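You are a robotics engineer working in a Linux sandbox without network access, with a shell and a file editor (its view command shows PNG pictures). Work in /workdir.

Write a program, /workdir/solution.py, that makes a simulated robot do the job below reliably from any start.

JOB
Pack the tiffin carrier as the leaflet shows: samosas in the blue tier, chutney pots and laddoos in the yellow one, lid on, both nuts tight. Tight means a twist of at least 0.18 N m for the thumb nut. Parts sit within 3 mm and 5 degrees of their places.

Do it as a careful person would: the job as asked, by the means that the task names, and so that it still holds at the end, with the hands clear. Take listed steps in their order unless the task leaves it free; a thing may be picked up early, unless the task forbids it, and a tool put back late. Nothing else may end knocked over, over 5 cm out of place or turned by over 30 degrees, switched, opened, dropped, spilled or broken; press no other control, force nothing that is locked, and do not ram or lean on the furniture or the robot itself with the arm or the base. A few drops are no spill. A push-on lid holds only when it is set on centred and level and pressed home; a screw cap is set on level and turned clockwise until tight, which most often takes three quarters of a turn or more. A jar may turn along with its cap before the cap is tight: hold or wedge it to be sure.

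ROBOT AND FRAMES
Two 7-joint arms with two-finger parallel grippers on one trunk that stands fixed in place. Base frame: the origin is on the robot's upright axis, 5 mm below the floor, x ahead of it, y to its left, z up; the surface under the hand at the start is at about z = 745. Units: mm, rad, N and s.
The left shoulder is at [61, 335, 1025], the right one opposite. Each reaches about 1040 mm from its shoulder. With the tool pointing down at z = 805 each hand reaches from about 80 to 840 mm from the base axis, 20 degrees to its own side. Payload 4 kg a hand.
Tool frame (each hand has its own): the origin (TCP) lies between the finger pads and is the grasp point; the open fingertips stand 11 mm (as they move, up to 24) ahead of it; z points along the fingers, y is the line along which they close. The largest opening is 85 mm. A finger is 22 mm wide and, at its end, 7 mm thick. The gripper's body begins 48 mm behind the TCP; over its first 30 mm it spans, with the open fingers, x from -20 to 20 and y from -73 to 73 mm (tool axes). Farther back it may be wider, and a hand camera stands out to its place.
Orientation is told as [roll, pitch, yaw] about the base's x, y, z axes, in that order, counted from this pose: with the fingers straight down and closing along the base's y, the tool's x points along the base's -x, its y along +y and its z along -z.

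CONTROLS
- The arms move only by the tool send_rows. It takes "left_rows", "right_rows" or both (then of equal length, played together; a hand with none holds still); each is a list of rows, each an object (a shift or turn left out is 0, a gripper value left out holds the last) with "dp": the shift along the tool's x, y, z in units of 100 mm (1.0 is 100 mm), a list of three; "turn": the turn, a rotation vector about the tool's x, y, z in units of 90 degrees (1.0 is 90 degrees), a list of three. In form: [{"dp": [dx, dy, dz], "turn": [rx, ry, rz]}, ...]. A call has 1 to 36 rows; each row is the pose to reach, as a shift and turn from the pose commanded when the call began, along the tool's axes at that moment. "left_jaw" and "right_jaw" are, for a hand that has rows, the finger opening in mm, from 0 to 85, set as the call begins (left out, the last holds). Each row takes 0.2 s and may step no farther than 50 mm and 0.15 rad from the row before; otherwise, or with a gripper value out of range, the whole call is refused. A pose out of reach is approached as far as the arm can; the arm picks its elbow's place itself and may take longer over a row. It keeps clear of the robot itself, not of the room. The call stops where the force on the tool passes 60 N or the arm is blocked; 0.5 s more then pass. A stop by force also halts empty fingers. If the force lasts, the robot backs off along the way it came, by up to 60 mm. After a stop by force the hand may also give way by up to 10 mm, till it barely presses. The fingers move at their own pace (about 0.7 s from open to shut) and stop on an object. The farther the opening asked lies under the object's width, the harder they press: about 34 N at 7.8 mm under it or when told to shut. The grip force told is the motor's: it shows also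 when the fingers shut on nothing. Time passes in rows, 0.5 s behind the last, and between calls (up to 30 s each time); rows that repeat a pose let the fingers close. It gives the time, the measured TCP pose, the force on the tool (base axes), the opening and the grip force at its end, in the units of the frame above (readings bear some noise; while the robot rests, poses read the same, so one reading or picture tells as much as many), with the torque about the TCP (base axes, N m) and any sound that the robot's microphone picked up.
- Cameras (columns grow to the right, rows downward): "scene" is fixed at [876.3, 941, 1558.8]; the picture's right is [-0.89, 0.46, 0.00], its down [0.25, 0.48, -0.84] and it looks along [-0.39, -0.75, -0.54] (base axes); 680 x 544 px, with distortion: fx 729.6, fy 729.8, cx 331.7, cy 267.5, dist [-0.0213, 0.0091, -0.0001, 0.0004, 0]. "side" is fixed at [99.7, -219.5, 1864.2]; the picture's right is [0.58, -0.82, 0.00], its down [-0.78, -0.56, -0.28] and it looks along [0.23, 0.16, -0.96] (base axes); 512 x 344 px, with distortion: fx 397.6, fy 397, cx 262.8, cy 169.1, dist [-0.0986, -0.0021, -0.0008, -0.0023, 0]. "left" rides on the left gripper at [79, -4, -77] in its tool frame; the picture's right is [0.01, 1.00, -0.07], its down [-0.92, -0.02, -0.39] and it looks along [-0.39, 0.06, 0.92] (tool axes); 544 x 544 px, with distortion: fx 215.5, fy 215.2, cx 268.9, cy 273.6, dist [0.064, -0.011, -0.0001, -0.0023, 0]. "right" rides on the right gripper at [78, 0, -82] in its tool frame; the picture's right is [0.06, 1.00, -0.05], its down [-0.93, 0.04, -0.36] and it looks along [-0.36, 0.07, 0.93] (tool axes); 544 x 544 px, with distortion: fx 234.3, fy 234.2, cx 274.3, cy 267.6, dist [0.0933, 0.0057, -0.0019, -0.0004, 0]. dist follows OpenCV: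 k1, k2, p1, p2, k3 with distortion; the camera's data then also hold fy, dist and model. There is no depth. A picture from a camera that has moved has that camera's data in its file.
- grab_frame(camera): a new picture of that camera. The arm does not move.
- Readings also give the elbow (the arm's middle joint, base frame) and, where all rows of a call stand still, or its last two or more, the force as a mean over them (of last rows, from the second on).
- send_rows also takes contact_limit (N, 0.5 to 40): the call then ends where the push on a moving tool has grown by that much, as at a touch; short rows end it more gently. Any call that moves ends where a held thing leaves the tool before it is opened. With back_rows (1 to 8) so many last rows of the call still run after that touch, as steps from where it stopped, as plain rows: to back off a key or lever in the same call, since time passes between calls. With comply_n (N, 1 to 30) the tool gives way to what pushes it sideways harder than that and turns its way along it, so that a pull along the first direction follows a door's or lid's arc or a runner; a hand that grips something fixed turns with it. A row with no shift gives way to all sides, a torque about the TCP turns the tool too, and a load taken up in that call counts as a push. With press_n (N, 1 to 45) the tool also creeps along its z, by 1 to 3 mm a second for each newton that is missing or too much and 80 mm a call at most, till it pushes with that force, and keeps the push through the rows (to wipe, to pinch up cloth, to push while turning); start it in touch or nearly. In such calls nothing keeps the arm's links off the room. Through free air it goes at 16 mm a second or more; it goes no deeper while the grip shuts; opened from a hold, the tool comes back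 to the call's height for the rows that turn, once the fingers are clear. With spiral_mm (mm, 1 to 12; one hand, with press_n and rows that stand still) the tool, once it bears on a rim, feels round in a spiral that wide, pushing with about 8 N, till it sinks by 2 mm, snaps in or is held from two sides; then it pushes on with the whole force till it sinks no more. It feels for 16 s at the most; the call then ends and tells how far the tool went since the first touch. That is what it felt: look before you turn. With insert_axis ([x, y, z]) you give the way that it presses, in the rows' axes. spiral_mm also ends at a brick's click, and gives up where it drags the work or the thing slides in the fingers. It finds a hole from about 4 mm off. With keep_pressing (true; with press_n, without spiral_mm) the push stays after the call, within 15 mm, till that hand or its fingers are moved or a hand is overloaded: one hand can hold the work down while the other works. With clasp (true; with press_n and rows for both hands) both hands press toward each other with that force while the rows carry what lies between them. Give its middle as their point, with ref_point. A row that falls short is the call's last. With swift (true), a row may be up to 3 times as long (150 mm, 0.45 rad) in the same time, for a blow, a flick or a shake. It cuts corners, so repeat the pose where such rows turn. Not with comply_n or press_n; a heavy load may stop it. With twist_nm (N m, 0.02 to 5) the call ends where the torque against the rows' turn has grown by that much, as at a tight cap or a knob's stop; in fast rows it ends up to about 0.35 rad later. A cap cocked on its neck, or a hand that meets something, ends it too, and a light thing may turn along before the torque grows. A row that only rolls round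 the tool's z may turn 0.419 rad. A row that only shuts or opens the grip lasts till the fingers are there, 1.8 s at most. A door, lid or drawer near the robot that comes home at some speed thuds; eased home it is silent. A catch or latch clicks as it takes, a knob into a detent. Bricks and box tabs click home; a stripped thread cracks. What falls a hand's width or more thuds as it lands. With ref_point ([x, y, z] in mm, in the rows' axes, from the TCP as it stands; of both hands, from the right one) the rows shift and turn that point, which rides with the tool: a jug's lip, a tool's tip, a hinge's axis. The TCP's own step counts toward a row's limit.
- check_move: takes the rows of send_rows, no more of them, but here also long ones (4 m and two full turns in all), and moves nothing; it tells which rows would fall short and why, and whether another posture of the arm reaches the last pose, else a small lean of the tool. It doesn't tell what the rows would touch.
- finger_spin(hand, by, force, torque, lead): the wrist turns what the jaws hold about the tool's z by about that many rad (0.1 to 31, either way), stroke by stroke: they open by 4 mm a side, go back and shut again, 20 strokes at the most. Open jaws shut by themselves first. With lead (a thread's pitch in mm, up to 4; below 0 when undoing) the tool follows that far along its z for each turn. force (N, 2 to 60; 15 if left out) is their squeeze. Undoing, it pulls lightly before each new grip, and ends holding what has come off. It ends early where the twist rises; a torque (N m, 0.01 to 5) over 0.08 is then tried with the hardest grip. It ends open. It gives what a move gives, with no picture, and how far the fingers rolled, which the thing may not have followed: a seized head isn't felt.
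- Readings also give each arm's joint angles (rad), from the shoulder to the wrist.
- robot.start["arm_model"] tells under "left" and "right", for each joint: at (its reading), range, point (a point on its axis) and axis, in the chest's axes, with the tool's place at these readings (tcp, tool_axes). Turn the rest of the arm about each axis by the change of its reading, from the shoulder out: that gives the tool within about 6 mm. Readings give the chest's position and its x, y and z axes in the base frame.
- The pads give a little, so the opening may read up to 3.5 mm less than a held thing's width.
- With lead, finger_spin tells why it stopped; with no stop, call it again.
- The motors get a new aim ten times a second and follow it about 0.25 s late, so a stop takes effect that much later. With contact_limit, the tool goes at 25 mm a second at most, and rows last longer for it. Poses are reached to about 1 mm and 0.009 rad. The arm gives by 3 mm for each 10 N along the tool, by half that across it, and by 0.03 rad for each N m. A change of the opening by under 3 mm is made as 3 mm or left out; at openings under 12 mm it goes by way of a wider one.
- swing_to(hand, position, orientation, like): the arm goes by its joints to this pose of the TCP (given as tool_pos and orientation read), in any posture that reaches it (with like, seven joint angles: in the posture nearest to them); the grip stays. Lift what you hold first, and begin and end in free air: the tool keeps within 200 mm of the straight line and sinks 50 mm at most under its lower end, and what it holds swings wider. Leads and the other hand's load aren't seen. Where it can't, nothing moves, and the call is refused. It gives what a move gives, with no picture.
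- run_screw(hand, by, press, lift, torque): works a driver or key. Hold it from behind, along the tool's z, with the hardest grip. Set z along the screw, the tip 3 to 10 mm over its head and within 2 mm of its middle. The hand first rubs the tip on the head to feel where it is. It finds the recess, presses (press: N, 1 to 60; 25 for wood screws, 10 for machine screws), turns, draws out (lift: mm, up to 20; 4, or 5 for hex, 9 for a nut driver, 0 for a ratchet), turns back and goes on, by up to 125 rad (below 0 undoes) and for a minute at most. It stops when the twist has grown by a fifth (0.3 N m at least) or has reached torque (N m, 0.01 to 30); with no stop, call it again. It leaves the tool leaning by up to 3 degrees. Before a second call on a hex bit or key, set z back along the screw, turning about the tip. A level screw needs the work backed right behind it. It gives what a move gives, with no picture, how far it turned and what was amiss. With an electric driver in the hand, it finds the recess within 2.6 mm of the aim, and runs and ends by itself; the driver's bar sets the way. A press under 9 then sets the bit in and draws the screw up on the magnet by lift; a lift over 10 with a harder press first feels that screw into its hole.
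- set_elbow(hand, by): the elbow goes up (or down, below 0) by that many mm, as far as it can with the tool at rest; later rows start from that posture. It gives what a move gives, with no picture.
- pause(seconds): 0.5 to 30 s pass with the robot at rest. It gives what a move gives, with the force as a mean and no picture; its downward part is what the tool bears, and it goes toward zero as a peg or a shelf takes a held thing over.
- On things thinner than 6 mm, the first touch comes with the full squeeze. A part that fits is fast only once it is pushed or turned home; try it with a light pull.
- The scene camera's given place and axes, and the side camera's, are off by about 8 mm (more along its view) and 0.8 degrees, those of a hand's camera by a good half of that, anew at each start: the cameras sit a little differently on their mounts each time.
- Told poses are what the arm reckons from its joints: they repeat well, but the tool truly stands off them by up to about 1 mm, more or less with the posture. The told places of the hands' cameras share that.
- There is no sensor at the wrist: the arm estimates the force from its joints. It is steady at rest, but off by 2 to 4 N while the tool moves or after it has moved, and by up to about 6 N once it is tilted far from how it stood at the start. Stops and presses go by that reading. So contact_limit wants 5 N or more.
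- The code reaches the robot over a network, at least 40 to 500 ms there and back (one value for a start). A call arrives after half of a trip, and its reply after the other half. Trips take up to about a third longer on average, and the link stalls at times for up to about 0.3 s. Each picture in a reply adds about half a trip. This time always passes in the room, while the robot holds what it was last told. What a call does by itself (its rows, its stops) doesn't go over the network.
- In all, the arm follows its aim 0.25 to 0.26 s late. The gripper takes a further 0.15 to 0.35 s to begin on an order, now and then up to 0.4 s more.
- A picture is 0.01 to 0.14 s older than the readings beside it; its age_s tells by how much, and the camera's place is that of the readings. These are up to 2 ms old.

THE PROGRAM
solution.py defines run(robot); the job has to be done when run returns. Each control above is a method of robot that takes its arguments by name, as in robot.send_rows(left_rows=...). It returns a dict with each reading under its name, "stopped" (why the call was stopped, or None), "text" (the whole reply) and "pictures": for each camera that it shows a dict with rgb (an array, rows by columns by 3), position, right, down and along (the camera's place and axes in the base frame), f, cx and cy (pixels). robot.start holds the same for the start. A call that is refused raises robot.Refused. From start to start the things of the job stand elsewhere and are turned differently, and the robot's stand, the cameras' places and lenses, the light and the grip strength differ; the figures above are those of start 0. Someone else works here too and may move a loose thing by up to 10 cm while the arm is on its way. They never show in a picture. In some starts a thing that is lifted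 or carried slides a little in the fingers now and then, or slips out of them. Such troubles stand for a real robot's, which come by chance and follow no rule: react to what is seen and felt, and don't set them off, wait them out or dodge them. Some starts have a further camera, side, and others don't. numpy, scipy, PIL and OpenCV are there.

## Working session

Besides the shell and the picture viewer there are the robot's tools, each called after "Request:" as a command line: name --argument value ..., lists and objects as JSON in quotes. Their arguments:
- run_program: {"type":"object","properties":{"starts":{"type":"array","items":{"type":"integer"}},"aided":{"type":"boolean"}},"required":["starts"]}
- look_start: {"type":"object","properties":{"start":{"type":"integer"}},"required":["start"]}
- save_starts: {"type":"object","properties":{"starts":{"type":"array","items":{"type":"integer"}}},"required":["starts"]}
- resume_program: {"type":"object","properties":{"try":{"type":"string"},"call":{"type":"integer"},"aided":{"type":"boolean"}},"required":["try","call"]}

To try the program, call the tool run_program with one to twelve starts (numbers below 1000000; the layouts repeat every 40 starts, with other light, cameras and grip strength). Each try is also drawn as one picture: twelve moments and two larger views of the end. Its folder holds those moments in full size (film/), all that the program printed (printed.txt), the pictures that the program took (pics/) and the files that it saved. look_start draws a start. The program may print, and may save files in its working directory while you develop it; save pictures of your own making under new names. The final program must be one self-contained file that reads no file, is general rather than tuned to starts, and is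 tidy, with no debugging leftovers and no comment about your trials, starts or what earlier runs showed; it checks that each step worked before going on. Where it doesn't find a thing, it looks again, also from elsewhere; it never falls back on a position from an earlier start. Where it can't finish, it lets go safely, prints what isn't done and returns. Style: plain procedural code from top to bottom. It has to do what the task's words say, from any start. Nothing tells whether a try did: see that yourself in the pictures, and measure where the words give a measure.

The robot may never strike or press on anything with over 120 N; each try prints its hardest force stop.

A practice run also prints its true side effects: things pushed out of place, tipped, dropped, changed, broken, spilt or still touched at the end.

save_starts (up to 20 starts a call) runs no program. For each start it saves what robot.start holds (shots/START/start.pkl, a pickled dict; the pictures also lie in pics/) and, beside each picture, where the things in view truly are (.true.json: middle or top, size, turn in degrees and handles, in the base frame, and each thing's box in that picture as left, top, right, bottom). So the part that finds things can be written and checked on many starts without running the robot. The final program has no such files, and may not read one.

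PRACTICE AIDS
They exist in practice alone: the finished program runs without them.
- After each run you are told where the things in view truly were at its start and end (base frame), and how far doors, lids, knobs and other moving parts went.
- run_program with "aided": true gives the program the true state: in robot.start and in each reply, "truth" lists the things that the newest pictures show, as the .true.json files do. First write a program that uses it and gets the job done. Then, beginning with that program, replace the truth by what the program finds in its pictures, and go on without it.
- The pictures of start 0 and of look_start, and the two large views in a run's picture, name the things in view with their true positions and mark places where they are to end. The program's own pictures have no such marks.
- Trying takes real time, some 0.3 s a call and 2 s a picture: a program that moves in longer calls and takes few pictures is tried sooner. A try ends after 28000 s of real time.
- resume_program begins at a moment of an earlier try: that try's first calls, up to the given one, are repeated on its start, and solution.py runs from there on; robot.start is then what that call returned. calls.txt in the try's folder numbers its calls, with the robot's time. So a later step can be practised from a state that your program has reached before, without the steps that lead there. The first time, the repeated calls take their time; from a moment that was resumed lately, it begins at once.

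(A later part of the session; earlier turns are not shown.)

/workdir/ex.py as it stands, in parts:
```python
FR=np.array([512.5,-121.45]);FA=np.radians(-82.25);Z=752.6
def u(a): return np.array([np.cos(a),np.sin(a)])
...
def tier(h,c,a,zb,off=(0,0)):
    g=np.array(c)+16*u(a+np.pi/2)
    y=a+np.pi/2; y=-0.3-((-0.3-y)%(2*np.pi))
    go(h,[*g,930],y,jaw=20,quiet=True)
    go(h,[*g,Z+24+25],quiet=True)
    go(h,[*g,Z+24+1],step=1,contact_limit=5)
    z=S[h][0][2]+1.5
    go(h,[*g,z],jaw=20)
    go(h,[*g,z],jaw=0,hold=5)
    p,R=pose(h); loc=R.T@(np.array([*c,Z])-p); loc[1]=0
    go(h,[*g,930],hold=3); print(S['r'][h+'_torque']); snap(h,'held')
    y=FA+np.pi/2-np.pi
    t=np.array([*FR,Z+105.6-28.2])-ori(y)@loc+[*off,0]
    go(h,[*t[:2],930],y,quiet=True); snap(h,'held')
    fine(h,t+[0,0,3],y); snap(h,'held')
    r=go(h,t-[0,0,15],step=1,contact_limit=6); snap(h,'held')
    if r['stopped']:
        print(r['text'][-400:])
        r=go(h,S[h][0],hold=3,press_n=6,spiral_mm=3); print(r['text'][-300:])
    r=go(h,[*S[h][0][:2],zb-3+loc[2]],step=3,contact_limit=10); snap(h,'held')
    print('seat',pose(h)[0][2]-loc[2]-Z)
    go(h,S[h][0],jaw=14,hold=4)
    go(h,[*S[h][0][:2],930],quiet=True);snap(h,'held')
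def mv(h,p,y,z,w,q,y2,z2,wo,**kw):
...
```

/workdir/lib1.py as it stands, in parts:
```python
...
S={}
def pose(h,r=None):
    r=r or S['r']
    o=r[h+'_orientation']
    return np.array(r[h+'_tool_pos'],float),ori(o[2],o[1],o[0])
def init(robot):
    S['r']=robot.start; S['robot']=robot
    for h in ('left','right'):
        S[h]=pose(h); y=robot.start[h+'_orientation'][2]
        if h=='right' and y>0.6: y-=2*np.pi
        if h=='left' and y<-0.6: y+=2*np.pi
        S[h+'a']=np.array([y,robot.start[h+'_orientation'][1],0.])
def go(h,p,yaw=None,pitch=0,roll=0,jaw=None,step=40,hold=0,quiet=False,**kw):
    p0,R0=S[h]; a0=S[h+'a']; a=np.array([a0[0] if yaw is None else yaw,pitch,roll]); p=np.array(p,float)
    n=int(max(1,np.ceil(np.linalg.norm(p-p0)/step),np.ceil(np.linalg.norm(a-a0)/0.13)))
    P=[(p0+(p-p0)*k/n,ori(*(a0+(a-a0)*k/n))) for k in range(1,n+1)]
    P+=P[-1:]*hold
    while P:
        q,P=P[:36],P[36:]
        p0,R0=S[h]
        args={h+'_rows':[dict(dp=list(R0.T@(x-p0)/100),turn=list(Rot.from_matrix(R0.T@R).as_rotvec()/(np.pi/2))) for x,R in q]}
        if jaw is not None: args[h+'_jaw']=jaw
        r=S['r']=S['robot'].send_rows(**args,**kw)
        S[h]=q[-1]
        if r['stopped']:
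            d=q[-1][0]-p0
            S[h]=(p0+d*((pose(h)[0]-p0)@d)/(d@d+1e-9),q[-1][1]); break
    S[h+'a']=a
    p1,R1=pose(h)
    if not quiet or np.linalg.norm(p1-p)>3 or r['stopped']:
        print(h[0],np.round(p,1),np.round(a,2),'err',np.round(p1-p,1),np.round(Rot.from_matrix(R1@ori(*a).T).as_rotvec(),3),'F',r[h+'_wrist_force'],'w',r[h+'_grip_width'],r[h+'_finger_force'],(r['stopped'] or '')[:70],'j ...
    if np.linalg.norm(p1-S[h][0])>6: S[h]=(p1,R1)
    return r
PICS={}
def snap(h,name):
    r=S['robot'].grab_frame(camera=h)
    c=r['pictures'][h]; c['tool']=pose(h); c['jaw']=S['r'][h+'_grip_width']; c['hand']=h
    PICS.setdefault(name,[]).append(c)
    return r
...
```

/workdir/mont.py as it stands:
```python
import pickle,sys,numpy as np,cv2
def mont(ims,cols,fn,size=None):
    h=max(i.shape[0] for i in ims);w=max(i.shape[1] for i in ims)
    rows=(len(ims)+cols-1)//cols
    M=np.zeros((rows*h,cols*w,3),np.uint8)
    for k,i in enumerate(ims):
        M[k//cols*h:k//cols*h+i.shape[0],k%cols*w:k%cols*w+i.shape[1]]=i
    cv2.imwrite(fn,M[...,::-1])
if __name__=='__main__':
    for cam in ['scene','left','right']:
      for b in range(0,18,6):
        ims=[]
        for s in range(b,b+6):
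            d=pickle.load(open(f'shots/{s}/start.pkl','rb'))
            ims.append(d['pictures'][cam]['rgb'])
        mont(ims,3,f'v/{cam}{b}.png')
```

Request:
run_program --starts '[0]'

```text
start 0: the program ran to its end; ended at 195 s after 127 calls; force stops 0; side effects: tiffin nut is still touched; picture: runs/007_start0/film.png
truly, at the start (base frame, mm): tiffin frame middle [513.0, -122.0, 806.0], turned -82.0 degrees; blue tier middle [537.0, -426.0, 772.0], turned -41.0 degrees; yellow tier middle [366.0, -422.0, 772.0], turned 84.0 degrees; samosa middle [333.0, 4.0, 763.0], turned -77.0 degrees; samosa middle [344.0, -71.0, 763.0], turned -90.0 degrees; samosa middle [323.0, 114.0, 763.0], turned -137.0 degrees; samosa middle [339.0, -248.0, 763.0], turned -57.0 degrees; chutney pot middle [416.0, 216.0, 768.0], turned 120.0 degrees; laddoo middle [334.0, 292.0, 760.0], turned -80.0 degrees; chutney pot middle [316.0, 178.0, 768.0], turned -73.0 degrees; laddoo middle [611.0, -20.0, 768.0], turned 145.0 degrees; tiffin lid middle [548.0, 97.0, 772.0], turned -47.0 degrees; thumb nut middle [411.0, -9.0, 760.0], turned 142.0 degrees; thumb nut middle [371.0, -181.0, 760.0], turned -52.0 degrees; grey pastry board middle [461.0, -151.0, 749.0], turned -89.0 degrees; tiffin carrier leaflet middle [795.0, -168.0, 889.0], turned -90.0 degrees
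truly, at the end (base frame, mm): tiffin frame middle [513.0, -128.0, 806.0], turned -82.0 degrees; blue tier middle [513.0, -127.0, 780.0], turned -82.0 degrees; yellow tier middle [513.0, -129.0, 827.0], turned 98.0 degrees; samosa middle [333.0, 4.0, 763.0], turned -77.0 degrees; samosa middle [344.0, -71.0, 763.0], turned -90.0 degrees; samosa middle [323.0, 114.0, 763.0], turned -137.0 degrees; samosa middle [550.0, -155.0, 774.0], turned -125.0 degrees; chutney pot middle [416.0, 216.0, 768.0], turned 120.0 degrees; laddoo middle [334.0, 292.0, 760.0], turned -80.0 degrees; chutney pot middle [547.0, -153.0, 834.0], turned -46.0 degrees; laddoo middle [611.0, -21.0, 768.0], turned 145.0 degrees; tiffin lid middle [511.0, -121.0, 866.0], turned -82.0 degrees; thumb nut middle [411.0, -9.0, 760.0], turned 142.0 degrees; thumb nut middle [522.0, -205.0, 882.0], turned -46.0 degrees; grey pastry board middle [461.0, -151.0, 749.0], turned -89.0 degrees; tiffin carrier leaflet middle [795.0, -168.0, 889.0], turned -90.0 degrees
01.0, -412.2, 1257.1]
r [547.5  97.3 796.6] [-2.4  0.   0. ] err [1.2 0.4 0.6] [-0.003  0.     0.003] F [0.4, -1.2, 0.0] w 12.9 33.8  j7 -0.302 [404.0, -163.9, 1201.0]
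r [ 512.5 -121.4  899.6] [-3.01  0.    0.  ] err [2.3 2.2 7. ] [ 0.003 -0.005  0.   ] F [0.1, -1.7, 9.8] w 12.9 33.9  j7 -0.674 [323.1, -328.9, 1353.1]
r [ 511.4 -122.6  902.6] [-2.98  0.    0.  ] err [2.  2.8 3.4] [ 0.006 -0.008 -0.001] F [3.5, 1.8, 13.7] w 12.9 34.2  j7 -0.651 [322.0, -330.9, 1354.0]
r [ 512.5 -121.4  899.6] [-3.01  0.    0.  ] err [1.2 2.  5. ] [-0.     0.001  0.009] F [-1.2, 0.3, 18.0] w 12.9 33.7  j7 -0.679 [326.1, -331.0, 1351.0]
r [ 514.9 -124.6  902.6] [-3.04  0.    0.  ] err [-0.6 -1.2 -6.5] [-0.001  0.007 -0.002] F [0.7, 1.5, -3.3] w 12.9 33.3  j7 -0.707 [328.0, -332.9, 1348.9]
fine 4 [ 0.1   0.25 -0.6 ] 0.0006723629928589229
r [ 512.5 -121.4  881.6] [-3.01  0.    0.  ] err [ 0.  -0.5 11.5] [-0.001 -0.     0.001] F [0.1, 0.4, -2.7] w 12.9 34.0 stopped in row 11 (right hand): the force on the tool changed by as mu j7 -0.691 [328.2, -330.0, 1349.0]
r [ 512.5 -121.4  893.1] [-3.01  0.    0.  ] err [ 0.6 -0.8  0.2] [-0.001 -0.002  0.001] F [0.0, 0.0, 0.4] w 30.3 0.0  j7 -0.689 [328.2, -330.0, 1349.0]
r [ 371.  -180.5  779.2] [-2  0  0] err [ 0.1 -1.9  0.4] [-0.009 -0.003  0.002] F [1.9, -0.8, 1.4] w 25.5 20.1  j7 -0.201 [332.1, -359.0, 1345.1]
r [ 524.1 -206.7  895.2] [-2  0  0] err [ 0.1 -0.6  3.2] [-0.005 -0.006  0.005] F [0.6, 0.3, 8.9] w 25.2 18.6  j7 0.326 [328.8, -419.0, 1336.1]
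r [ 524.1 -206.7  895.2] [-2  0  0] err [0.7 0.2 3. ] [-0.002 -0.01   0.003] F [2.2, 0.2, 3.2] w 25.2 18.0  j7 0.325 [328.9, -417.6, 1336.0]
r [ 524.1 -206.7  895.2] [-2  0  0] err [ 1.  -0.1  3.1] [-0.004 -0.008  0.002] F [2.3, 0.3, 3.9] w 25.2 18.1  j7 0.328 [329.1, -418.1, 1336.0]
r [ 524.1 -206.7  895.2] [-2  0  0] err [0.7 0.3 3. ] [ 0.002 -0.006  0.007] F [0.3, -0.2, 3.8] w 25.2 17.9  j7 0.335 [329.0, -419.0, 1336.0]
r [ 524.1 -206.7  895.2] [-2  0  0] err [1.2 0.4 3. ] [-0.002 -0.009  0.004] F [1.8, 1.4, 4.4] w 25.2 17.8  j7 0.33 [329.1, -418.2, 1335.9]
r [ 524.1 -206.7  895.2] [-2  0  0] err [ 0.  -1.1  3.2] [ 0.001 -0.003  0.002] F [1.1, -0.9, 4.2] w 25.2 18.3  j7 0.328 [330.0, -420.0, 1335.0]
fine 7 [-0.80282     0.33553282 -2.8       ] -0.004995991666665849
r [ 524.1 -206.7  877.2] [-2.03  0.    0.  ] err [-2.8  0.1 20.8] [-0.006 -0.001  0.005] F [2.0, -1.4, 0.2] w 25.2 18.9 stopped in row 6 (right hand): the force on the tool changed by as muc j7 0.302 [327.7, -417.1, 1337.1]
```

```bash
cd /workdir; grep -v -E '^(right|left|chest)' runs/007_start0/printed.txt | head -38 | sed 's/j7.*//; s/stopped in row/STOP/; s/(right hand): the force on the tool changed by as mu//' | cut -c1-260; python3 - <<'E'
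import pickle
from mont import mont
P=pickle.load(open('runs/007_start0/pics.pkl','rb'))
mont([P['held'][i]['rgb'] for i in (2,3,4,8)]+[P['item'][i]['rgb'] for i in (0,2,3,5,6,9)],4,'v/a.png')
E
```

```text
r [ 526.2 -437.9  777.6] [-2.29  0.    0.  ] err [ 0.1 -0.1  2.8] [-0.002  0.001 -0.002] F [0.5, 0.5, 1.3] w 20.4 0.1 STOP 24  
r [ 526.2 -437.9  781.9] [-2.29  0.    0.  ] err [ 0.2  0.2 -0.2] [-0.002  0.001 -0.002] F [-0.6, 0.2, 0.2] w 20.4 0.1  
r [ 526.2 -437.9  781.9] [-2.29  0.    0.  ] err [ 0.3  0.1 -0.2] [-0.002  0.001 -0.002] F [-0.5, 0.0, 0.1] w 2.7 29.3  
r [ 526.2 -437.9  930. ] [-2.29  0.    0.  ] err [0.1 0.  0.1] [-0.002  0.001 -0.002] F [1.0, -2.1, -2.0] w 2.7 28.5  
[0.27, -0.03, 0.08]
fine 1 [ 0.04837365 -0.08009286  0.56846634] 0.0006703633839039867
r [ 496.8 -123.6  844.1] [-3.01  0.    0.  ] err [-0.1 -0.1 -0.3] [-0.     0.001 -0.001] F [-1.5, -0.8, -0.1] w 2.7 29.3  
r [ 496.8 -123.6  785.7] [-3.01  0.    0.  ] err [1.  0.5 3.2] [ 0.     0.    -0.001] F [1.3, -1.8, 6.1] w 2.7 28.8  
seat 7.231533657605269
r [ 496.8 -123.6  785.7] [-3.01  0.    0.  ] err [0.9 0.6 3.2] [ 0.     0.    -0.001] F [2.6, -0.8, 0.4] w 14.1 0.0  
r [ 334.6 -256.7  780.8] [-3.09  0.    0.  ] err [-0.2 -0.1 -0.1] [0.002 0.002 0.002] F [1.8, 0.5, 1.0] w 44.1 3.6  
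fine 1 [-0.03224133  0.16207112  1.1       ] -0.003141261832079441
r [ 540.8 -149.   798.9] [-4.32  0.    0.  ] err [-0.3  0.   0.3] [-0.005 -0.002  0.003] F [-0.7, -1.5, 3.5] w 44.1 3.7  
r [ 540.8 -149.   798.9] [-4.32  0.    0.  ] err [-0.1  0.3 -0.7] [-0.005 -0.002  0.003] F [-0.3, -0.8, 1.5] w 50.4 0.0  
r [ 349.7 -419.7  777.6] [-3.25  0.    0.  ] err [ 0.   0.5 12.6] [0.    0.002 0.001] F [0.5, -0.6, 2.1] w 20.4 0.3 STOP 14  
r [ 349.7 -419.7  791.7] [-3.25  0.    0.  ] err [ 0.   0.4 -0.6] [0.    0.002 0.001] F [0.6, -0.7, 0.9] w 20.4 0.0  
r [ 349.7 -419.7  791.7] [-3.25  0.    0.  ] err [ 0.   0.4 -0.6] [0.    0.002 0.001] F [0.5, -0.8, 0.9] w 2.7 29.3  
r [ 349.7 -419.7  930. ] [-3.25  0.    0.  ] err [-0.2  1.1 -0.3] [0.    0.004 0.001] F [0.5, -1.1, -1.0] w 2.7 29.6  
[0.22, -0.04, 0.0]
fine 1 [0.06827336 0.18178716 1.46791978] -0.0023316350071420134
r [ 497.8 -123.6  853.5] [-3.01  0.    0.  ] err [0.4 0.  1.5] [-0.002 -0.     0.002] F [1.8, -2.0, 0.1] w 0.0 24.2 STOP 17 (right hand): the held thing left the tool; the comm 
ght_finger_force: 24.2
STOP 17 (right hand): the held thing left the tool; the commanded pose is now the measured one
r [ 497.8 -123.6  855. ] [-3.01  0.    0.  ] err [ 1.8  1.4 -5.1] [0.    0.    0.004] F [-0.6, -1.4, 6.2] w 0.0 24.2  
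0.588, 1.635, 0.473, 0.934, -0.7]
the right tool went since the first touch: [0.9, 1.1, 0.1]
r [ 497.8 -123.6  834.1] [-3.01  0.    0.  ] err [ 2.4  0.5 15.5] [-0.002 -0.     0.002] F [0.5, -0.7, 2.1] w 0.0 23.7 STOP 3 c 
seat 58.53208022301021
r [ 497.8 -123.6  849.6] [-3.01  0.    0.  ] err [ 2.5  0.6 -0. ] [-0.002 -0.     0.002] F [0.5, -0.8, 1.4] w 14.1 0.2  
r [315.7 178.1 792.6] [-1  0  0] err [ 1.3 -0.3 -1.1] [-0.001 -0.003  0.   ] F [1.6, -1.3, 1.4] w 40.8 6.9  
fine 7 [-2.53311329  0.64077032 -0.3       ] -0.006131136142638602
r [ 547.  -147.7  840.6] [-0.62  0.    0.  ] err [-1.3 -1.5 17.4] [-0.005  0.001 -0.001] F [3.3, -0.8, 0.9] w 41.1 7.9 STOP 9 c 
r [ 542.8 -149.3  857.3] [-0.62  0.    0.  ] err [2.  0.5 0.9] [-0.005  0.001 -0.001] F [2.1, -0.6, 0.3] w 47.1 0.2  
r [547.5  97.3 796.6] [-2.4  0.   0. ] err [1.2 0.4 0.6] [-0.003  0.     0.003] F [0.4, -1.2, 0.0] w 12.9 33.8  
r [ 512.5 -121.4  899.6] [-3.01  0.    0.  ] err [2.3 2.2 7. ] [ 0.003 -0.005  0.   ] F [0.1, -1.7, 9.8] w 12.9 33.9  
r [ 511.4 -122.6  902.6] [-2.98  0.    0.  ] err [2.  2.8 3.4] [ 0.006 -0.008 -0.001] F [3.5, 1.8, 13.7] w 12.9 34.2  
r [ 512.5 -121.4  899.6] [-3.01  0.    0.  ] err [1.2 2.  5. ] [-0.     0.001  0.009] F [-1.2, 0.3, 18.0] w 12.9 33.7  
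r [ 514.9 -124.6  902.6] [-3.04  0.    0.  ] err [-0.6 -1.2 -6.5] [-0.001  0.007 -0.002] F [0.7, 1.5, -3.3] w 12.9 33.3  
```

View /workdir/v/a.png

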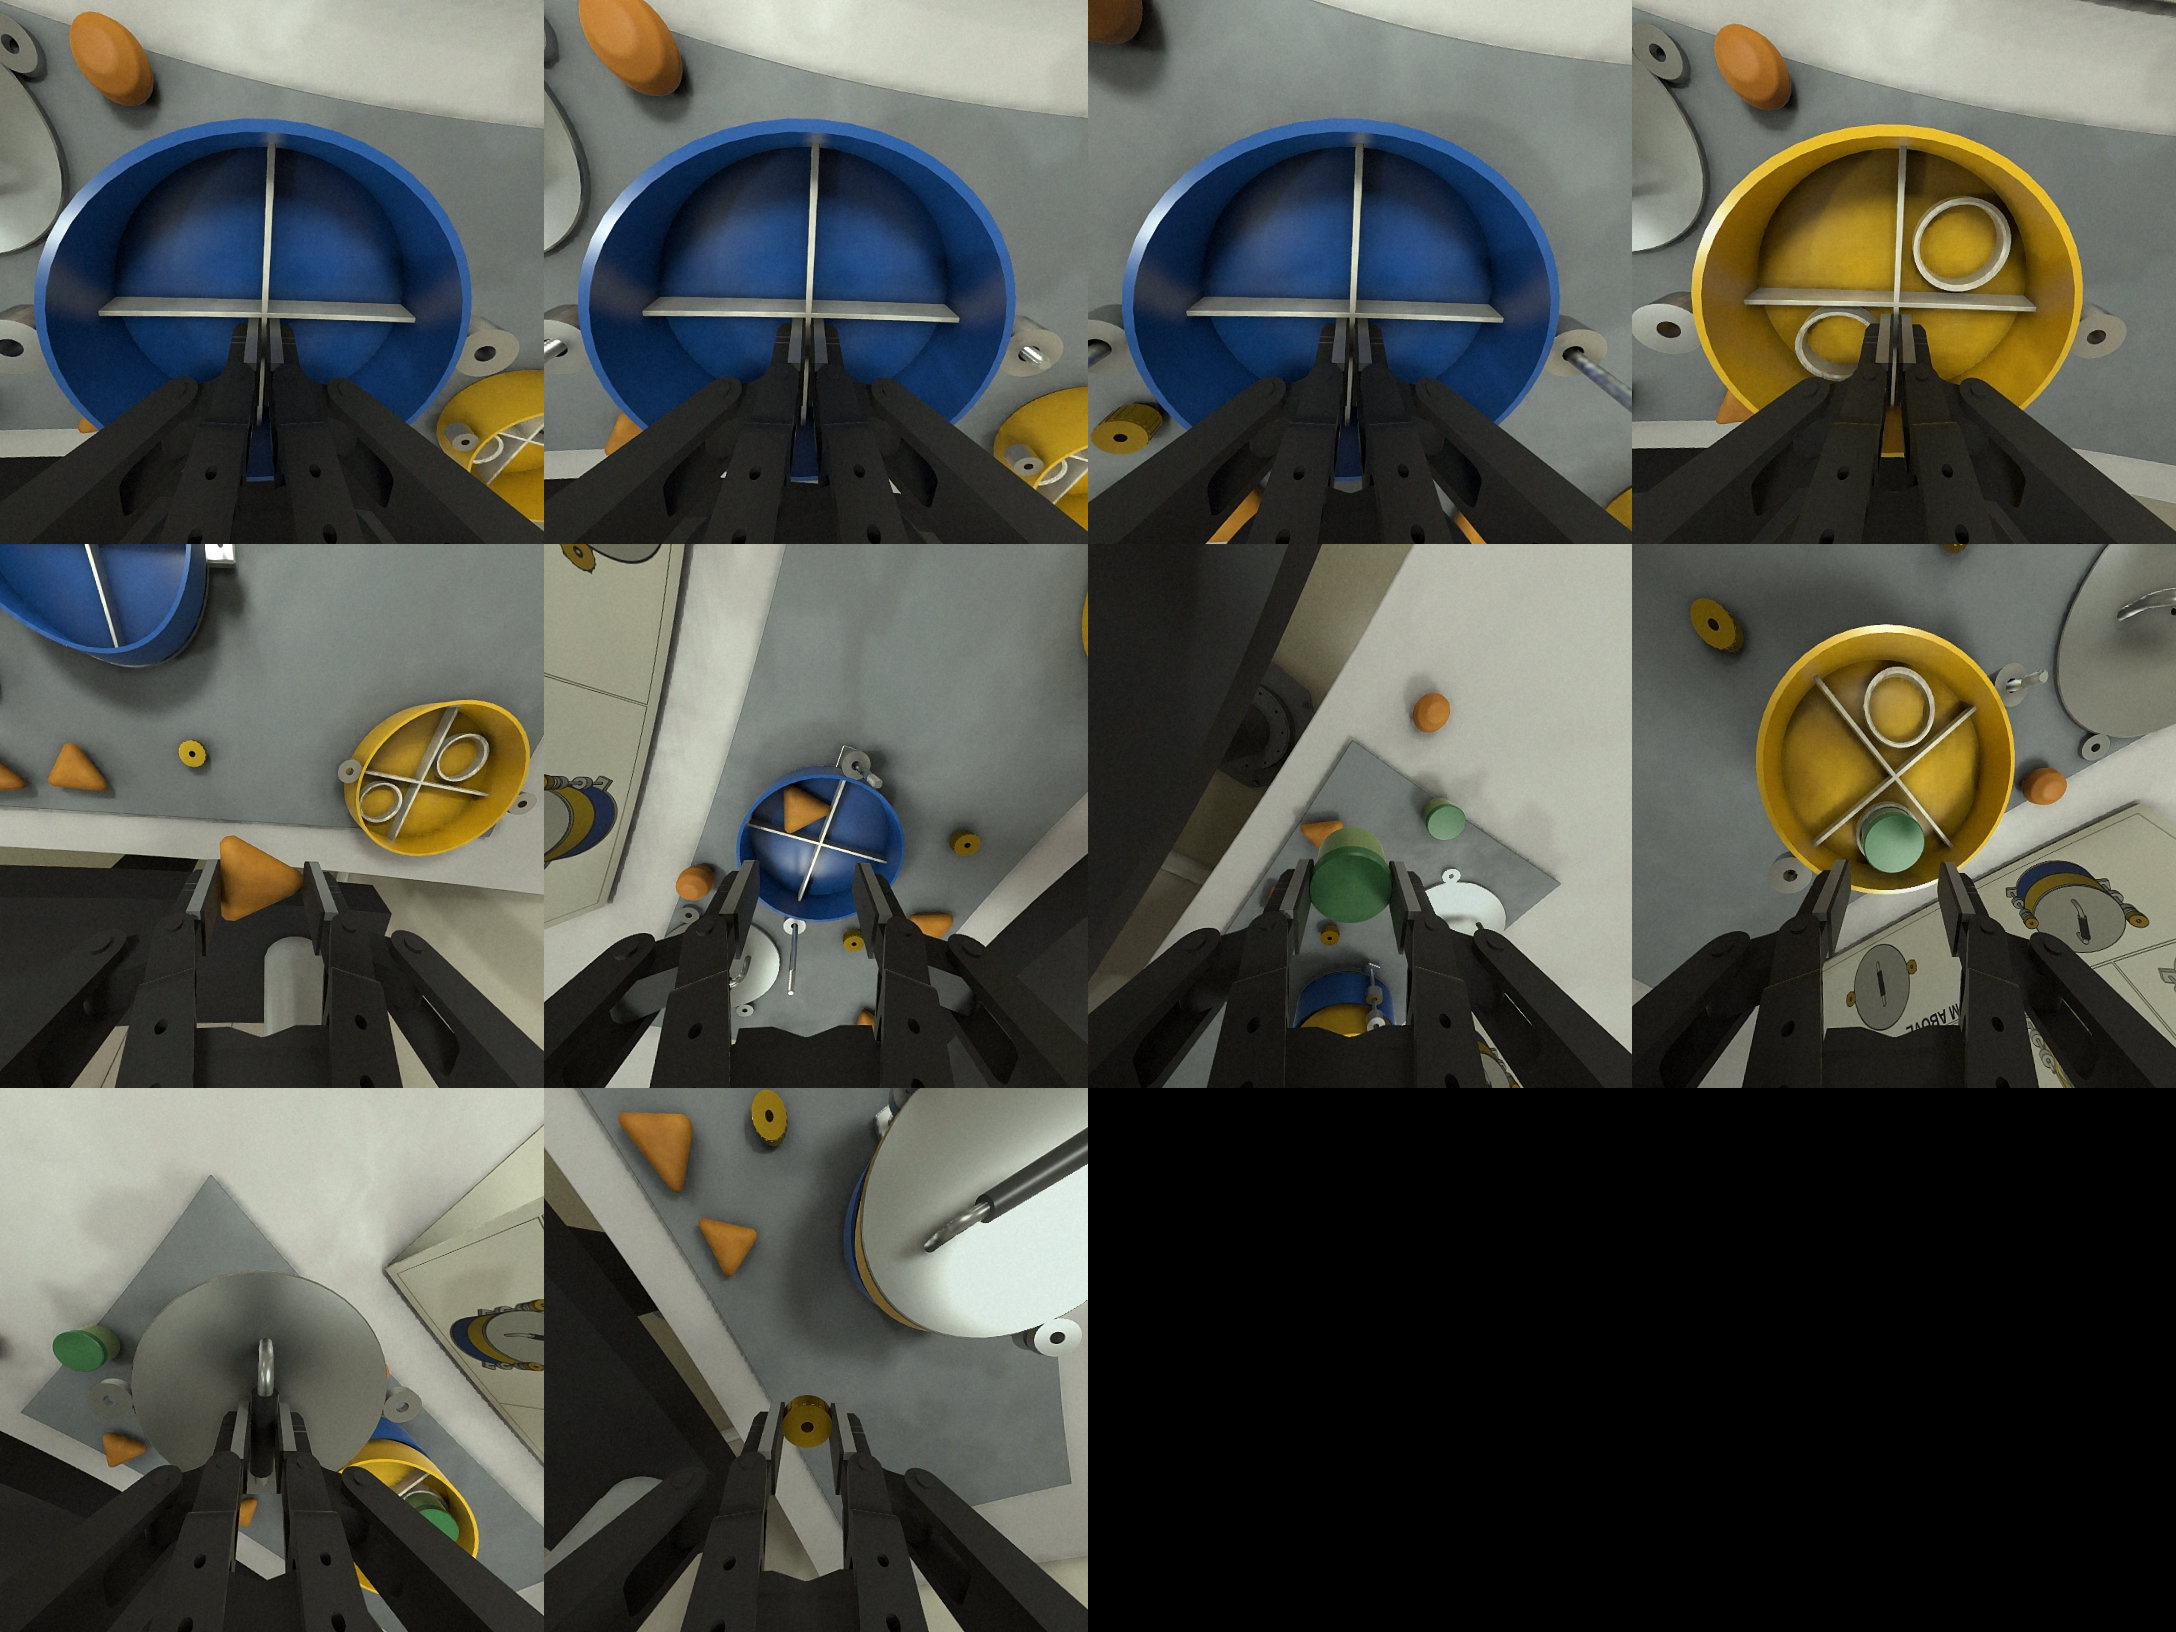

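```bash
cd /workdir; python3 - <<'E'
s=open('ex.py').read()
s=s.replace("g=np.array(c)+16*u(a+np.pi/2)","g=np.array(c)").replace("y=a+np.pi/2; y=","y=a+np.pi/4; y=").replace("jaw=20","jaw=36").replace("y=FA+np.pi/2-np.pi","y=FA+np.pi/4-np.pi").replace("jaw=14","jaw=34").replace("Z+24+25]","Z+24+20]")
s=s.replace("print(r['text'][-400:])","pass").replace("print(r['text'][-300:])","print(r['text'].split('1.0]]')[-1])")
open('ex.py','w').write(s)
s=open('lib1.py').read()
s=s.replace("(r['stopped'] or '')[:70],'j7',r[h+'_joint angles'][6],r[h+'_elbow'])","(r['stopped'] or '')[30:60])")
open('lib1.py','w').write(s)
E
cat lib1.py ex.py > solution.py; cat >> solution.py <<'E'
def run(robot):
  try:
    init(robot)
    go('left',[400,400,1040],1.57,quiet=True)
    h='right'
    tier(h,(536.8,-425.9),np.radians(-41.35+180),Z+7)
    tier(h,(365.57,-421.4),np.radians(84.05),Z+46,(0,0))
    b=FA+np.pi/4
    mv(h,(315.7,178.1),-1,Z+22+18,38,FR+43.3*u(b),b,Z+22+18+48,47)
    mv(h,(547.5,97.3),np.radians(-47.3-90),Z+24+20,0,FR,FA-np.pi/2,Z+24+20+85+6,0)
    go(h,S[h][0]-[0,0,10],step=1,contact_limit=6);go(h,S[h][0],jaw=30,hold=4);go(h,S[h][0]+[0,0,60])
    mv(h,(371,-180.5),-2,Z+23.6+3,20,FR+86*u(FA),-2,Z+23.6+3+98,0)
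  finally:
    pickle.dump(PICS,open('pics.pkl','wb'))
E
```

```text
(no output)
```

Request:
run_program --starts '[0]' --aided true

```text
start 0: the program ran to its end; ended at 174 s after 119 calls; force stops 0; side effects: tiffin nut is still touched; picture: runs/008_start0/film.png
truly, at the start (base frame, mm): tiffin frame middle [513.0, -122.0, 806.0], turned -82.0 degrees; blue tier middle [537.0, -426.0, 772.0], turned -41.0 degrees; yellow tier middle [366.0, -422.0, 772.0], turned 84.0 degrees; samosa middle [333.0, 4.0, 763.0], turned -77.0 degrees; samosa middle [344.0, -71.0, 763.0], turned -90.0 degrees; samosa middle [323.0, 114.0, 763.0], turned -137.0 degrees; samosa middle [339.0, -248.0, 763.0], turned -57.0 degrees; chutney pot middle [416.0, 216.0, 768.0], turned 120.0 degrees; laddoo middle [334.0, 292.0, 760.0], turned -80.0 degrees; chutney pot middle [316.0, 178.0, 768.0], turned -73.0 degrees; laddoo middle [611.0, -20.0, 768.0], turned 145.0 degrees; tiffin lid middle [548.0, 97.0, 772.0], turned -47.0 degrees; thumb nut middle [411.0, -9.0, 760.0], turned 142.0 degrees; thumb nut middle [371.0, -181.0, 760.0], turned -52.0 degrees; grey pastry board middle [461.0, -151.0, 749.0], turned -89.0 degrees; tiffin carrier leaflet middle [795.0, -168.0, 889.0], turned -90.0 degrees
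truly, at the end (base frame, mm): tiffin frame middle [513.0, -120.0, 806.0], turned -83.0 degrees; blue tier middle [512.0, -119.0, 780.0], turned -83.0 degrees; yellow tier middle [512.0, -120.0, 820.0], turned 97.0 degrees; samosa middle [333.0, 4.0, 763.0], turned -77.0 degrees; samosa middle [344.0, -71.0, 763.0], turned -90.0 degrees; samosa middle [323.0, 114.0, 763.0], turned -137.0 degrees; samosa middle [339.0, -248.0, 763.0], turned -57.0 degrees; chutney pot middle [416.0, 216.0, 768.0], turned 120.0 degrees; laddoo middle [334.0, 292.0, 760.0], turned -80.0 degrees; chutney pot middle [546.0, -146.0, 819.0], turned -55.0 degrees; laddoo middle [611.0, -20.0, 768.0], turned 145.0 degrees; tiffin lid middle [513.0, -120.0, 859.0], turned -84.0 degrees; thumb nut middle [411.0, -9.0, 760.0], turned 142.0 degrees; thumb nut middle [524.0, -208.0, 866.0], turned -54.0 degrees; grey pastry board middle [461.0, -151.0, 749.0], turned -89.0 degrees; tiffin carrier leaflet middle [795.0, -168.0, 889.0], turned -90.0 degrees
 0.  ] err [0.7 0.4 3.6] [-0.003 -0.     0.001] F [0.0, -0.3, 0.0] w 33.9 0.1 
r [ 365.6 -421.4  777.6] [-4.03  0.    0.  ] err [0.3 0.7 1.7] [ 0.    -0.004  0.001] F [1.4, -0.7, 2.7] w 37.2 0.1 : the force on the tool change
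r [ 365.6 -421.4  780.8] [-4.03  0.    0.  ] err [0.3 0.5 0.5] [ 0.    -0.004  0.001] F [0.8, -1.2, 2.3] w 37.2 0.0 
r [ 365.6 -421.4  780.8] [-4.03  0.    0.  ] err [0.2 0.  0.5] [ 0.    -0.004  0.001] F [0.2, -0.2, 4.0] w 25.5 34.2 
r [ 365.6 -421.4  930. ] [-4.03  0.    0.  ] err [-0.9  0.   0.9] [ 0.002 -0.005  0.001] F [0.8, 0.2, -2.9] w 25.5 33.9 
[-0.05, 0.02, -0.09]
fine 0 [-0.0388766  -0.17252108 -0.70101215] 0.002457505378774636
r [ 512.7 -121.6  843.7] [-3.79  0.    0.  ] err [0.3 0.1 0.8] [-0.001  0.003 -0.002] F [0.7, -0.7, -0.8] w 25.5 33.7 
r [ 512.7 -121.6  824.3] [-3.79  0.    0.  ] err [0.5 0.2 4.3] [-0.001 -0.002 -0.003] F [0.2, -2.2, 5.7] w 25.5 33.7 
seat 47.301012147401934
r [ 512.7 -121.6  824.3] [-3.79  0.    0.  ] err [0.4 0.2 4.5] [-0.001  0.003 -0.002] F [0.5, -1.2, 0.6] w 33.9 0.1 
r [315.7 178.1 792.6] [-1  0  0] err [0.8 0.  0.8] [-0.003 -0.002 -0.   ] F [1.2, -0.3, 2.8] w 41.1 6.7 
fine 7 [ 0.26688671 -0.75922968 -0.3       ] -0.0031351453228385855
r [ 547.  -147.7  840.6] [-0.68  0.    0.  ] err [-0.1  1.2  3.7] [-0.002  0.001  0.001] F [2.8, -0.9, 2.6] w 41.1 7.0 : the force on the tool change
r [ 547.2 -147.2  844.4] [-0.68  0.    0.  ] err [-0.2  0.7  0. ] [-0.002  0.001  0.001] F [2.8, -0.7, 2.1] w 47.1 0.2 
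r [547.5  97.3 796.6] [-2.4  0.   0. ] err [-0.6  0.4  0.1] [-0.    -0.003 -0.002] F [-0.2, -0.9, 0.5] w 12.9 33.7 
fine 7 [ 0.9  -0.65  0.5 ] -0.004329627540147209
r [ 512.5 -121.4  887.6] [-3.04  0.    0.  ] err [ 0.5  1.5 13.5] [-0.005  0.001  0.001] F [-2.2, 0.5, -2.0] w 12.9 32.7 : the force on the tool change
r [ 513.4 -120.7  891.1] [-3.04  0.    0.  ] err [-0.3  0.4  0.1] [-0.005 -0.001  0.001] F [-0.8, -0.3, -2.5] w 12.9 33.9 
r [ 513.4 -120.7  891.1] [-3.04  0.    0.  ] err [-0.3  0.5 -0. ] [-0.005 -0.001  0.001] F [0.2, 0.0, 1.4] w 30.3 0.0 
r [ 513.4 -120.7  951.1] [-3.04  0.    0.  ] err [-0.3  0.8  0.8] [-0.003 -0.     0.001] F [0.9, 1.4, 0.2] w 30.3 0.1 
r [ 371.  -180.5  779.2] [-2  0  0] err [-0.8  0.9 -0.1] [-0.001 -0.002 -0.   ] F [0.2, -1.9, 0.9] w 25.5 19.3 
fine 7 [-0.20282    -0.66446718 -0.9       ] -3.000000000038243e-06
r [ 524.1 -206.7  877.2] [-2.03  0.    0.  ] err [ 0.3 -0.9  7.9] [-0.003 -0.001 -0.003] F [-0.8, -1.7, 1.3] w 25.5 19.3 : the force on the tool change
```

```bash
cd /workdir; cat lib1.py ex.py > solution.py; cat >> solution.py <<'E'
def show(r):
    S['r']=r
    print(r['clock'],r['right_tool_pos'],r['right_orientation'],r['right_wrist_force'],r['right_torque'],r['right_grip_width'],r['right_finger_force'],r['right_joint angles'][6],r['text'].split('1.0]]')[-1],{k:v for k,v in r.items() if not k.startswith(('left_','right_','chest','text','pict','truth','clock','right j'))})
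def run(robot):
    init(robot);h='right'
    r=go(h,S[h][0],hold=2,press_n=6,spiral_mm=4); show(r)
    for i in range(5):
        t=time.time()
        r=robot.finger_spin(hand=h,by=31 if i else 6.3,force=15,torque=0.3,lead=1); show(r); print(time.time()-t)
        print([t for t in snap(h,'n')['truth'] if 'nut' in t['name'] and t['centre'][2]>800])
    S[h]=pose(h);S[h+'a'][0]=r['right_orientation'][2]
    go(h,S[h][0]+[0,0,40],jaw=50);snap(h,'n')
E
```

```text
(no output)
```

Request:
resume_program --try "008_start0" --call 119 --aided true

```text
start 0: the program ran to its end; ended at 434 s after 13 calls; force stops 0; side effects: none; picture: runs/009_start0/film.png
truly, at the start (base frame, mm): tiffin frame middle [513.0, -122.0, 806.0], turned -82.0 degrees; blue tier middle [537.0, -426.0, 772.0], turned -41.0 degrees; yellow tier middle [366.0, -422.0, 772.0], turned 84.0 degrees; samosa middle [333.0, 4.0, 763.0], turned -77.0 degrees; samosa middle [344.0, -71.0, 763.0], turned -90.0 degrees; samosa middle [323.0, 114.0, 763.0], turned -137.0 degrees; samosa middle [339.0, -248.0, 763.0], turned -57.0 degrees; chutney pot middle [416.0, 216.0, 768.0], turned 120.0 degrees; laddoo middle [334.0, 292.0, 760.0], turned -80.0 degrees; chutney pot middle [316.0, 178.0, 768.0], turned -73.0 degrees; laddoo middle [611.0, -20.0, 768.0], turned 145.0 degrees; tiffin lid middle [548.0, 97.0, 772.0], turned -47.0 degrees; thumb nut middle [411.0, -9.0, 760.0], turned 142.0 degrees; thumb nut middle [371.0, -181.0, 760.0], turned -52.0 degrees; grey pastry board middle [461.0, -151.0, 749.0], turned -89.0 degrees; tiffin carrier leaflet middle [795.0, -168.0, 889.0], turned -90.0 degrees
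truly, at the end (base frame, mm): tiffin frame middle [547.0, -280.0, 806.0], turned 107.0 degrees; blue tier middle [547.0, -280.0, 780.0], turned 106.0 degrees; yellow tier middle [547.0, -281.0, 820.0], turned -73.0 degrees; samosa middle [333.0, 4.0, 763.0], turned -77.0 degrees; samosa middle [344.0, -71.0, 763.0], turned -90.0 degrees; samosa middle [323.0, 114.0, 763.0], turned -137.0 degrees; samosa middle [330.0, -242.0, 763.0], turned -35.0 degrees; chutney pot middle [416.0, 216.0, 768.0], turned 120.0 degrees; laddoo middle [334.0, 292.0, 760.0], turned -80.0 degrees; chutney pot middle [509.0, -261.0, 819.0], turned 134.0 degrees; laddoo middle [611.0, -20.0, 768.0], turned 145.0 degrees; tiffin lid middle [547.0, -280.0, 859.0], turned 106.0 degrees; thumb nut middle [411.0, -9.0, 760.0], turned 142.0 degrees; thumb nut middle [523.0, -197.0, 852.0], turned -109.0 degrees; grey pastry board middle [461.0, -151.0, 749.0], turned -89.0 degrees; tiffin carrier leaflet middle [805.0, -169.0, 889.0], turned -90.0 degrees
 0.19] 25.2 18.9 0.555 
stopped in row 3 (right hand): it sank and bears again, or is held from two sides; the commanded pose is now the measured one {'stopped': 'stopped in row 3 (right hand): it sank and bears again, or is held from two sides; the commanded pose is now the measured one', 'the right tool went since the first touch': [-0.3, 1.3, -9.1], 'stopped in row 3 (right hand)': 'it sank and bears again, or is held from two sides; the commanded pose is now the measured one'}
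199.9 [523.7, -206.9, 875.3] [0.0, 0.004, 1.093] [-0.3, -1.3, 0.6] [0.13, -0.09, 0.05] 38.1 0.0 -1.934 
fingers rolled: 6.301
strokes: 3 {'stopped': None, 'fingers rolled': 6.301, 'strokes': 3}
40.41603970527649
[{'name': 'thumb nut', 'centre': [524.0, -207.0, 856.0], 'size': [26.0, 26.0, 14.0], 'yaw': -53.0, 'tilt': 0, 'foot_top_z': [849.0, 863.0]}]
260.7 [522.9, -205.8, 874.0] [0.01, 0.003, -0.302] [-0.4, -1.4, 0.9] [0.32, -0.12, -0.02] 38.1 0.1 -3.058 
fingers rolled: 13.963
strokes: 5 {'stopped': None, 'fingers rolled': 13.963, 'strokes': 5}
91.38984823226929
[{'name': 'thumb nut', 'centre': [523.0, -207.0, 854.0], 'size': [26.0, 26.0, 14.0], 'yaw': -131.0, 'tilt': 0, 'foot_top_z': [847.0, 861.0]}]
329.5 [522.3, -206.5, 872.5] [0.014, -0.004, -0.312] [1.3, -0.4, 1.2] [0.07, 0.15, 0.04] 38.1 0.1 -3.056 
fingers rolled: 12.566
strokes: 6 {'stopped': None, 'fingers rolled': 12.566, 'strokes': 6}
108.75773024559021
[{'name': 'thumb nut', 'centre': [522.0, -207.0, 852.0], 'size': [26.0, 26.0, 14.0], 'yaw': -152.0, 'tilt': 0, 'foot_top_z': [845.0, 859.0]}]
368.3 [521.7, -204.4, 872.9] [-0.011, -0.004, 2.602] [-0.5, -0.9, -0.5] [0.06, -0.12, 0.01] 38.1 0.1 -0.648 
fingers rolled: 3.281
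strokes: 4
stopped: the twist at the wrist rose to the torque asked for {'stopped': 'the twist at the wrist rose to the torque asked for', 'fingers rolled': 3.281, 'strokes': 4}
64.48679661750793
[{'name': 'thumb nut', 'centre': [519.0, -203.0, 852.0], 'size': [26.0, 26.0, 14.0], 'yaw': -12.0, 'tilt': 0, 'foot_top_z': [845.0, 859.0]}]
432.3 [524.2, -201.9, 874.2] [-0.012, -0.006, 1.972] [0.5, -0.3, 0.0] [-0.05, 0.11, 0.08] 38.1 0.1 -1.21 
fingers rolled: 6.929
strokes: 8 {'stopped': None, 'fingers rolled': 6.929, 'strokes': 8}
128.81768536567688
[{'name': 'thumb nut', 'centre': [523.0, -197.0, 852.0], 'size': [26.0, 26.0, 14.0], 'yaw': -109.0, 'tilt': 0, 'foot_top_z': [845.0, 859.0]}]
r [ 524.2 -201.9  914.2] [1.97 0.   0.  ] err [ 0.5 -0.7  0. ] [ 0.002 -0.001 -0.   ] F [1.7, -0.3, -0.2] w 50.1 0.1
```

```bash
cd /workdir; cat lib1.py ex.py > solution.py; cat >> solution.py <<'E'
def show(r,t=''):
    S['r']=r
    print(t,r['clock'],r['right_tool_pos'],r['right_orientation'][2],r['right_wrist_force'],r['right_torque'][2],r['right_grip_width'],r['right_finger_force'],r['right_joint angles'][6],r['left_wrist_force'],r['text'].split('1.0]]')[-1].strip()[:70])
def run(robot):
    init(robot);h='right'
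    r=go(h,S[h][0],hold=2,press_n=6,spiral_mm=4,quiet=True); show(r)
    S[h]=(pose(h)[0],S[h][1]); p=S[h][0].copy()
    q=p[:2]-172*u(np.radians(-83))
    y=np.radians(-83+360)
    go('left',[*(q+[0,20]),900],y,-0.4,jaw=40)
    go('left',[*(q+[0,9]),Z+83+22],y,-0.4,contact_limit=6)
    go('left',S['left'][0],y,-0.4,jaw=20,hold=4)
    def roll(a,step,**kw):
        n=int(np.ceil(abs(a)/step))
        r=robot.send_rows(right_rows=[dict(turn=[0,0,a*k/n/(np.pi/2)]) for k in range(1,n+1)],**kw); show(r,'roll'); return r
    def jaw(w,dz=0):
        r=robot.send_rows(right_rows=[dict(dp=[0,0,dz/100])]*3,right_jaw=w); return r
    jaw(38);roll(-1.7,.4)
    for i in range(10):
        jaw(23,.8)
        r=roll(5,.4,twist_nm=.25)
        show(jaw(38),'open')
        print([(t['centre'],t['yaw']) for t in snap(h,'n')['truth'] if 'nut' in t['name'] and t['centre'][2]>800])
        roll(-(2.3-r['right_joint angles'][6]),.4)
        if r['stopped']: break
    for tq in (.3,.4,.5,.8):
        show(jaw(0),'shut')
        roll(1.,.03,twist_nm=tq)
        show(jaw(0),'wait')
        show(jaw(38),'open')
        print([(t['centre'],t['yaw']) for t in snap(h,'n')['truth'] if 'nut' in t['name'] and t['centre'][2]>800])
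E
```

```text
(no output)
```

Request:
resume_program --try "008_start0" --call 119 --aided true

```text
start 0: the program ran to its end; ended at 338 s after 61 calls; force stops 0; side effects: tiffin high is still touched; tiffin lid is still touched; picture: runs/010_start0/film.png
truly, at the start (base frame, mm): tiffin frame middle [513.0, -122.0, 806.0], turned -82.0 degrees; blue tier middle [537.0, -426.0, 772.0], turned -41.0 degrees; yellow tier middle [366.0, -422.0, 772.0], turned 84.0 degrees; samosa middle [333.0, 4.0, 763.0], turned -77.0 degrees; samosa middle [344.0, -71.0, 763.0], turned -90.0 degrees; samosa middle [323.0, 114.0, 763.0], turned -137.0 degrees; samosa middle [339.0, -248.0, 763.0], turned -57.0 degrees; chutney pot middle [416.0, 216.0, 768.0], turned 120.0 degrees; laddoo middle [334.0, 292.0, 760.0], turned -80.0 degrees; chutney pot middle [316.0, 178.0, 768.0], turned -73.0 degrees; laddoo middle [611.0, -20.0, 768.0], turned 145.0 degrees; tiffin lid middle [548.0, 97.0, 772.0], turned -47.0 degrees; thumb nut middle [411.0, -9.0, 760.0], turned 142.0 degrees; thumb nut middle [371.0, -181.0, 760.0], turned -52.0 degrees; grey pastry board middle [461.0, -151.0, 749.0], turned -89.0 degrees; tiffin carrier leaflet middle [795.0, -168.0, 889.0], turned -90.0 degrees
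truly, at the end (base frame, mm): tiffin frame middle [513.0, -121.0, 806.0], turned -84.0 degrees; blue tier middle [514.0, -121.0, 780.0], turned -84.0 degrees; yellow tier middle [513.0, -122.0, 820.0], turned 96.0 degrees; samosa middle [333.0, 4.0, 763.0], turned -77.0 degrees; samosa middle [344.0, -71.0, 763.0], turned -90.0 degrees; samosa middle [323.0, 114.0, 763.0], turned -137.0 degrees; samosa middle [339.0, -248.0, 763.0], turned -57.0 degrees; chutney pot middle [416.0, 216.0, 768.0], turned 120.0 degrees; laddoo middle [334.0, 292.0, 760.0], turned -80.0 degrees; laddoo middle [611.0, -20.0, 768.0], turned 145.0 degrees; tiffin lid middle [514.0, -122.0, 860.0], turned -84.0 degrees; thumb nut middle [411.0, -9.0, 760.0], turned 142.0 degrees; thumb nut middle [522.0, -207.0, 852.0], turned 45.0 degrees; grey pastry board middle [461.0, -151.0, 749.0], turned -89.0 degrees; tiffin carrier leaflet middle [795.0, -168.0, 889.0], turned -90.0 degrees
 0.1 0.581 [0.3, 0.4, 1.6] 
roll 261.6 [524.3, -206.3, 870.6] -0.246 [0.1, -3.4, -0.2] 0.01 25.2 18.3 -2.684 [0.8, 0.1, 1.6] 
open 263.2 [523.9, -206.9, 870.9] -0.246 [0.8, -1.2, -0.6] 0.03 38.4 0.0 -2.683 [0.8, 0.0, 1.7] 
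[([524.0, -206.0, 853.0], 45.0)]
roll 267.9 [524.1, -207.0, 870.8] -1.541 [0.1, -0.8, -0.2] 0.02 38.4 0.1 0.567 [0.2, 0.6, 2.1] 
roll 276.4 [523.1, -206.8, 870.1] 0.244 [1.7, -0.4, 0.1] -0.06 24.3 18.6 -2.323 [1.3, -1.4, 2.4] stopped in row 13 (right hand): the torque grew by the amount asked; t
open 278.0 [523.1, -206.8, 870.1] 0.245 [1.4, 0.0, 0.0] 0.05 38.1 0.1 -2.323 [0.4, -1.4, 3.2] 
[([523.0, -207.0, 852.0], 149.0)]
roll 282.3 [523.3, -206.9, 870.4] -1.409 [0.5, 0.2, -0.6] -0.01 38.1 0.1 0.749 [0.1, -1.0, 3.4] 
shut 283.9 [522.9, -207.2, 870.0] -1.41 [0.5, 0.6, -0.9] 0.03 25.2 34.6 0.749 [0.3, -1.0, 3.4] 
roll 286.9 [522.7, -207.2, 869.9] -1.609 [1.1, -0.7, 0.8] 0.14 25.2 33.3 0.579 [0.7, -0.5, 2.7] stopped in row 9 (right hand): the torque grew by the amount asked; th
wait 288.1 [522.7, -207.2, 869.9] -1.609 [1.2, -0.7, 0.7] 0.13 25.2 34.5 0.579 [0.3, -0.7, 2.2] 
open 289.7 [522.7, -207.2, 869.9] -1.609 [1.3, -0.3, 0.7] 0.06 38.1 0.2 0.579 [0.2, -0.8, 1.8] 
[([523.0, -207.0, 852.0], 140.0)]
shut 291.4 [522.7, -207.2, 870.0] -1.609 [1.5, -0.2, 0.8] 0.07 25.2 34.0 0.579 [0.3, -0.6, 1.9] 
roll 303.9 [522.4, -206.9, 869.4] -2.606 [1.7, 0.2, -1.1] 0.08 25.2 33.4 -0.265 [1.0, -0.6, 2.8] 
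wait 305.1 [522.4, -206.8, 869.4] -2.606 [1.6, -0.1, -1.0] 0.07 25.2 33.9 -0.265 [0.7, -0.4, 2.7] 
open 307.5 [522.9, -206.9, 870.2] -2.606 [1.4, -1.4, -0.2] 0.01 38.1 0.1 -0.264 [0.6, -0.5, 2.4] 
[([523.0, -207.0, 852.0], 92.0)]
shut 309.2 [522.7, -206.6, 870.2] -2.606 [0.7, -0.4, -0.2] 0.01 25.2 34.2 -0.264 [0.5, -0.9, 2.7] 
roll 321.0 [522.4, -206.7, 869.5] 2.683 [-2.3, 1.1, 1.3] 0.21 24.9 33.9 -1.105 [1.3, -0.7, 3.3] 
wait 322.2 [522.4, -206.7, 869.5] 2.676 [-0.4, 0.0, 1.3] 0.13 24.9 33.8 -1.11 [0.8, -0.7, 3.4] 
open 323.9 [522.4, -206.7, 869.6] 2.676 [0.0, -0.3, 1.3] 0.05 37.5 0.0 -1.11 [0.7, -0.8, 3.4] 
[([523.0, -207.0, 852.0], 52.0)]
shut 325.7 [522.8, -206.9, 869.6] 2.676 [0.0, -0.2, 0.6] 0.03 24.9 33.6 -1.108 [0.5, -0.6, 3.6] 
roll 334.6 [522.2, -207.6, 869.3] 1.675 [1.7, -0.9, 0.4] 0.24 25.2 34.4 -1.93 [1.5, -0.1, 3.5] 
wait 335.8 [522.3, -207.6, 869.3] 1.675 [2.2, -0.8, 0.3] 0.25 25.2 33.4 -1.929 [1.2, -0.3, 3.3] 
open 337.4 [522.3, -206.9, 869.5] 1.675 [1.8, -0.6, -0.5] 0.27 37.5 0.0 -1.93 [1.3, -0.1, 3.4] 
[([522.0, -207.0, 852.0], 45.0)]
```

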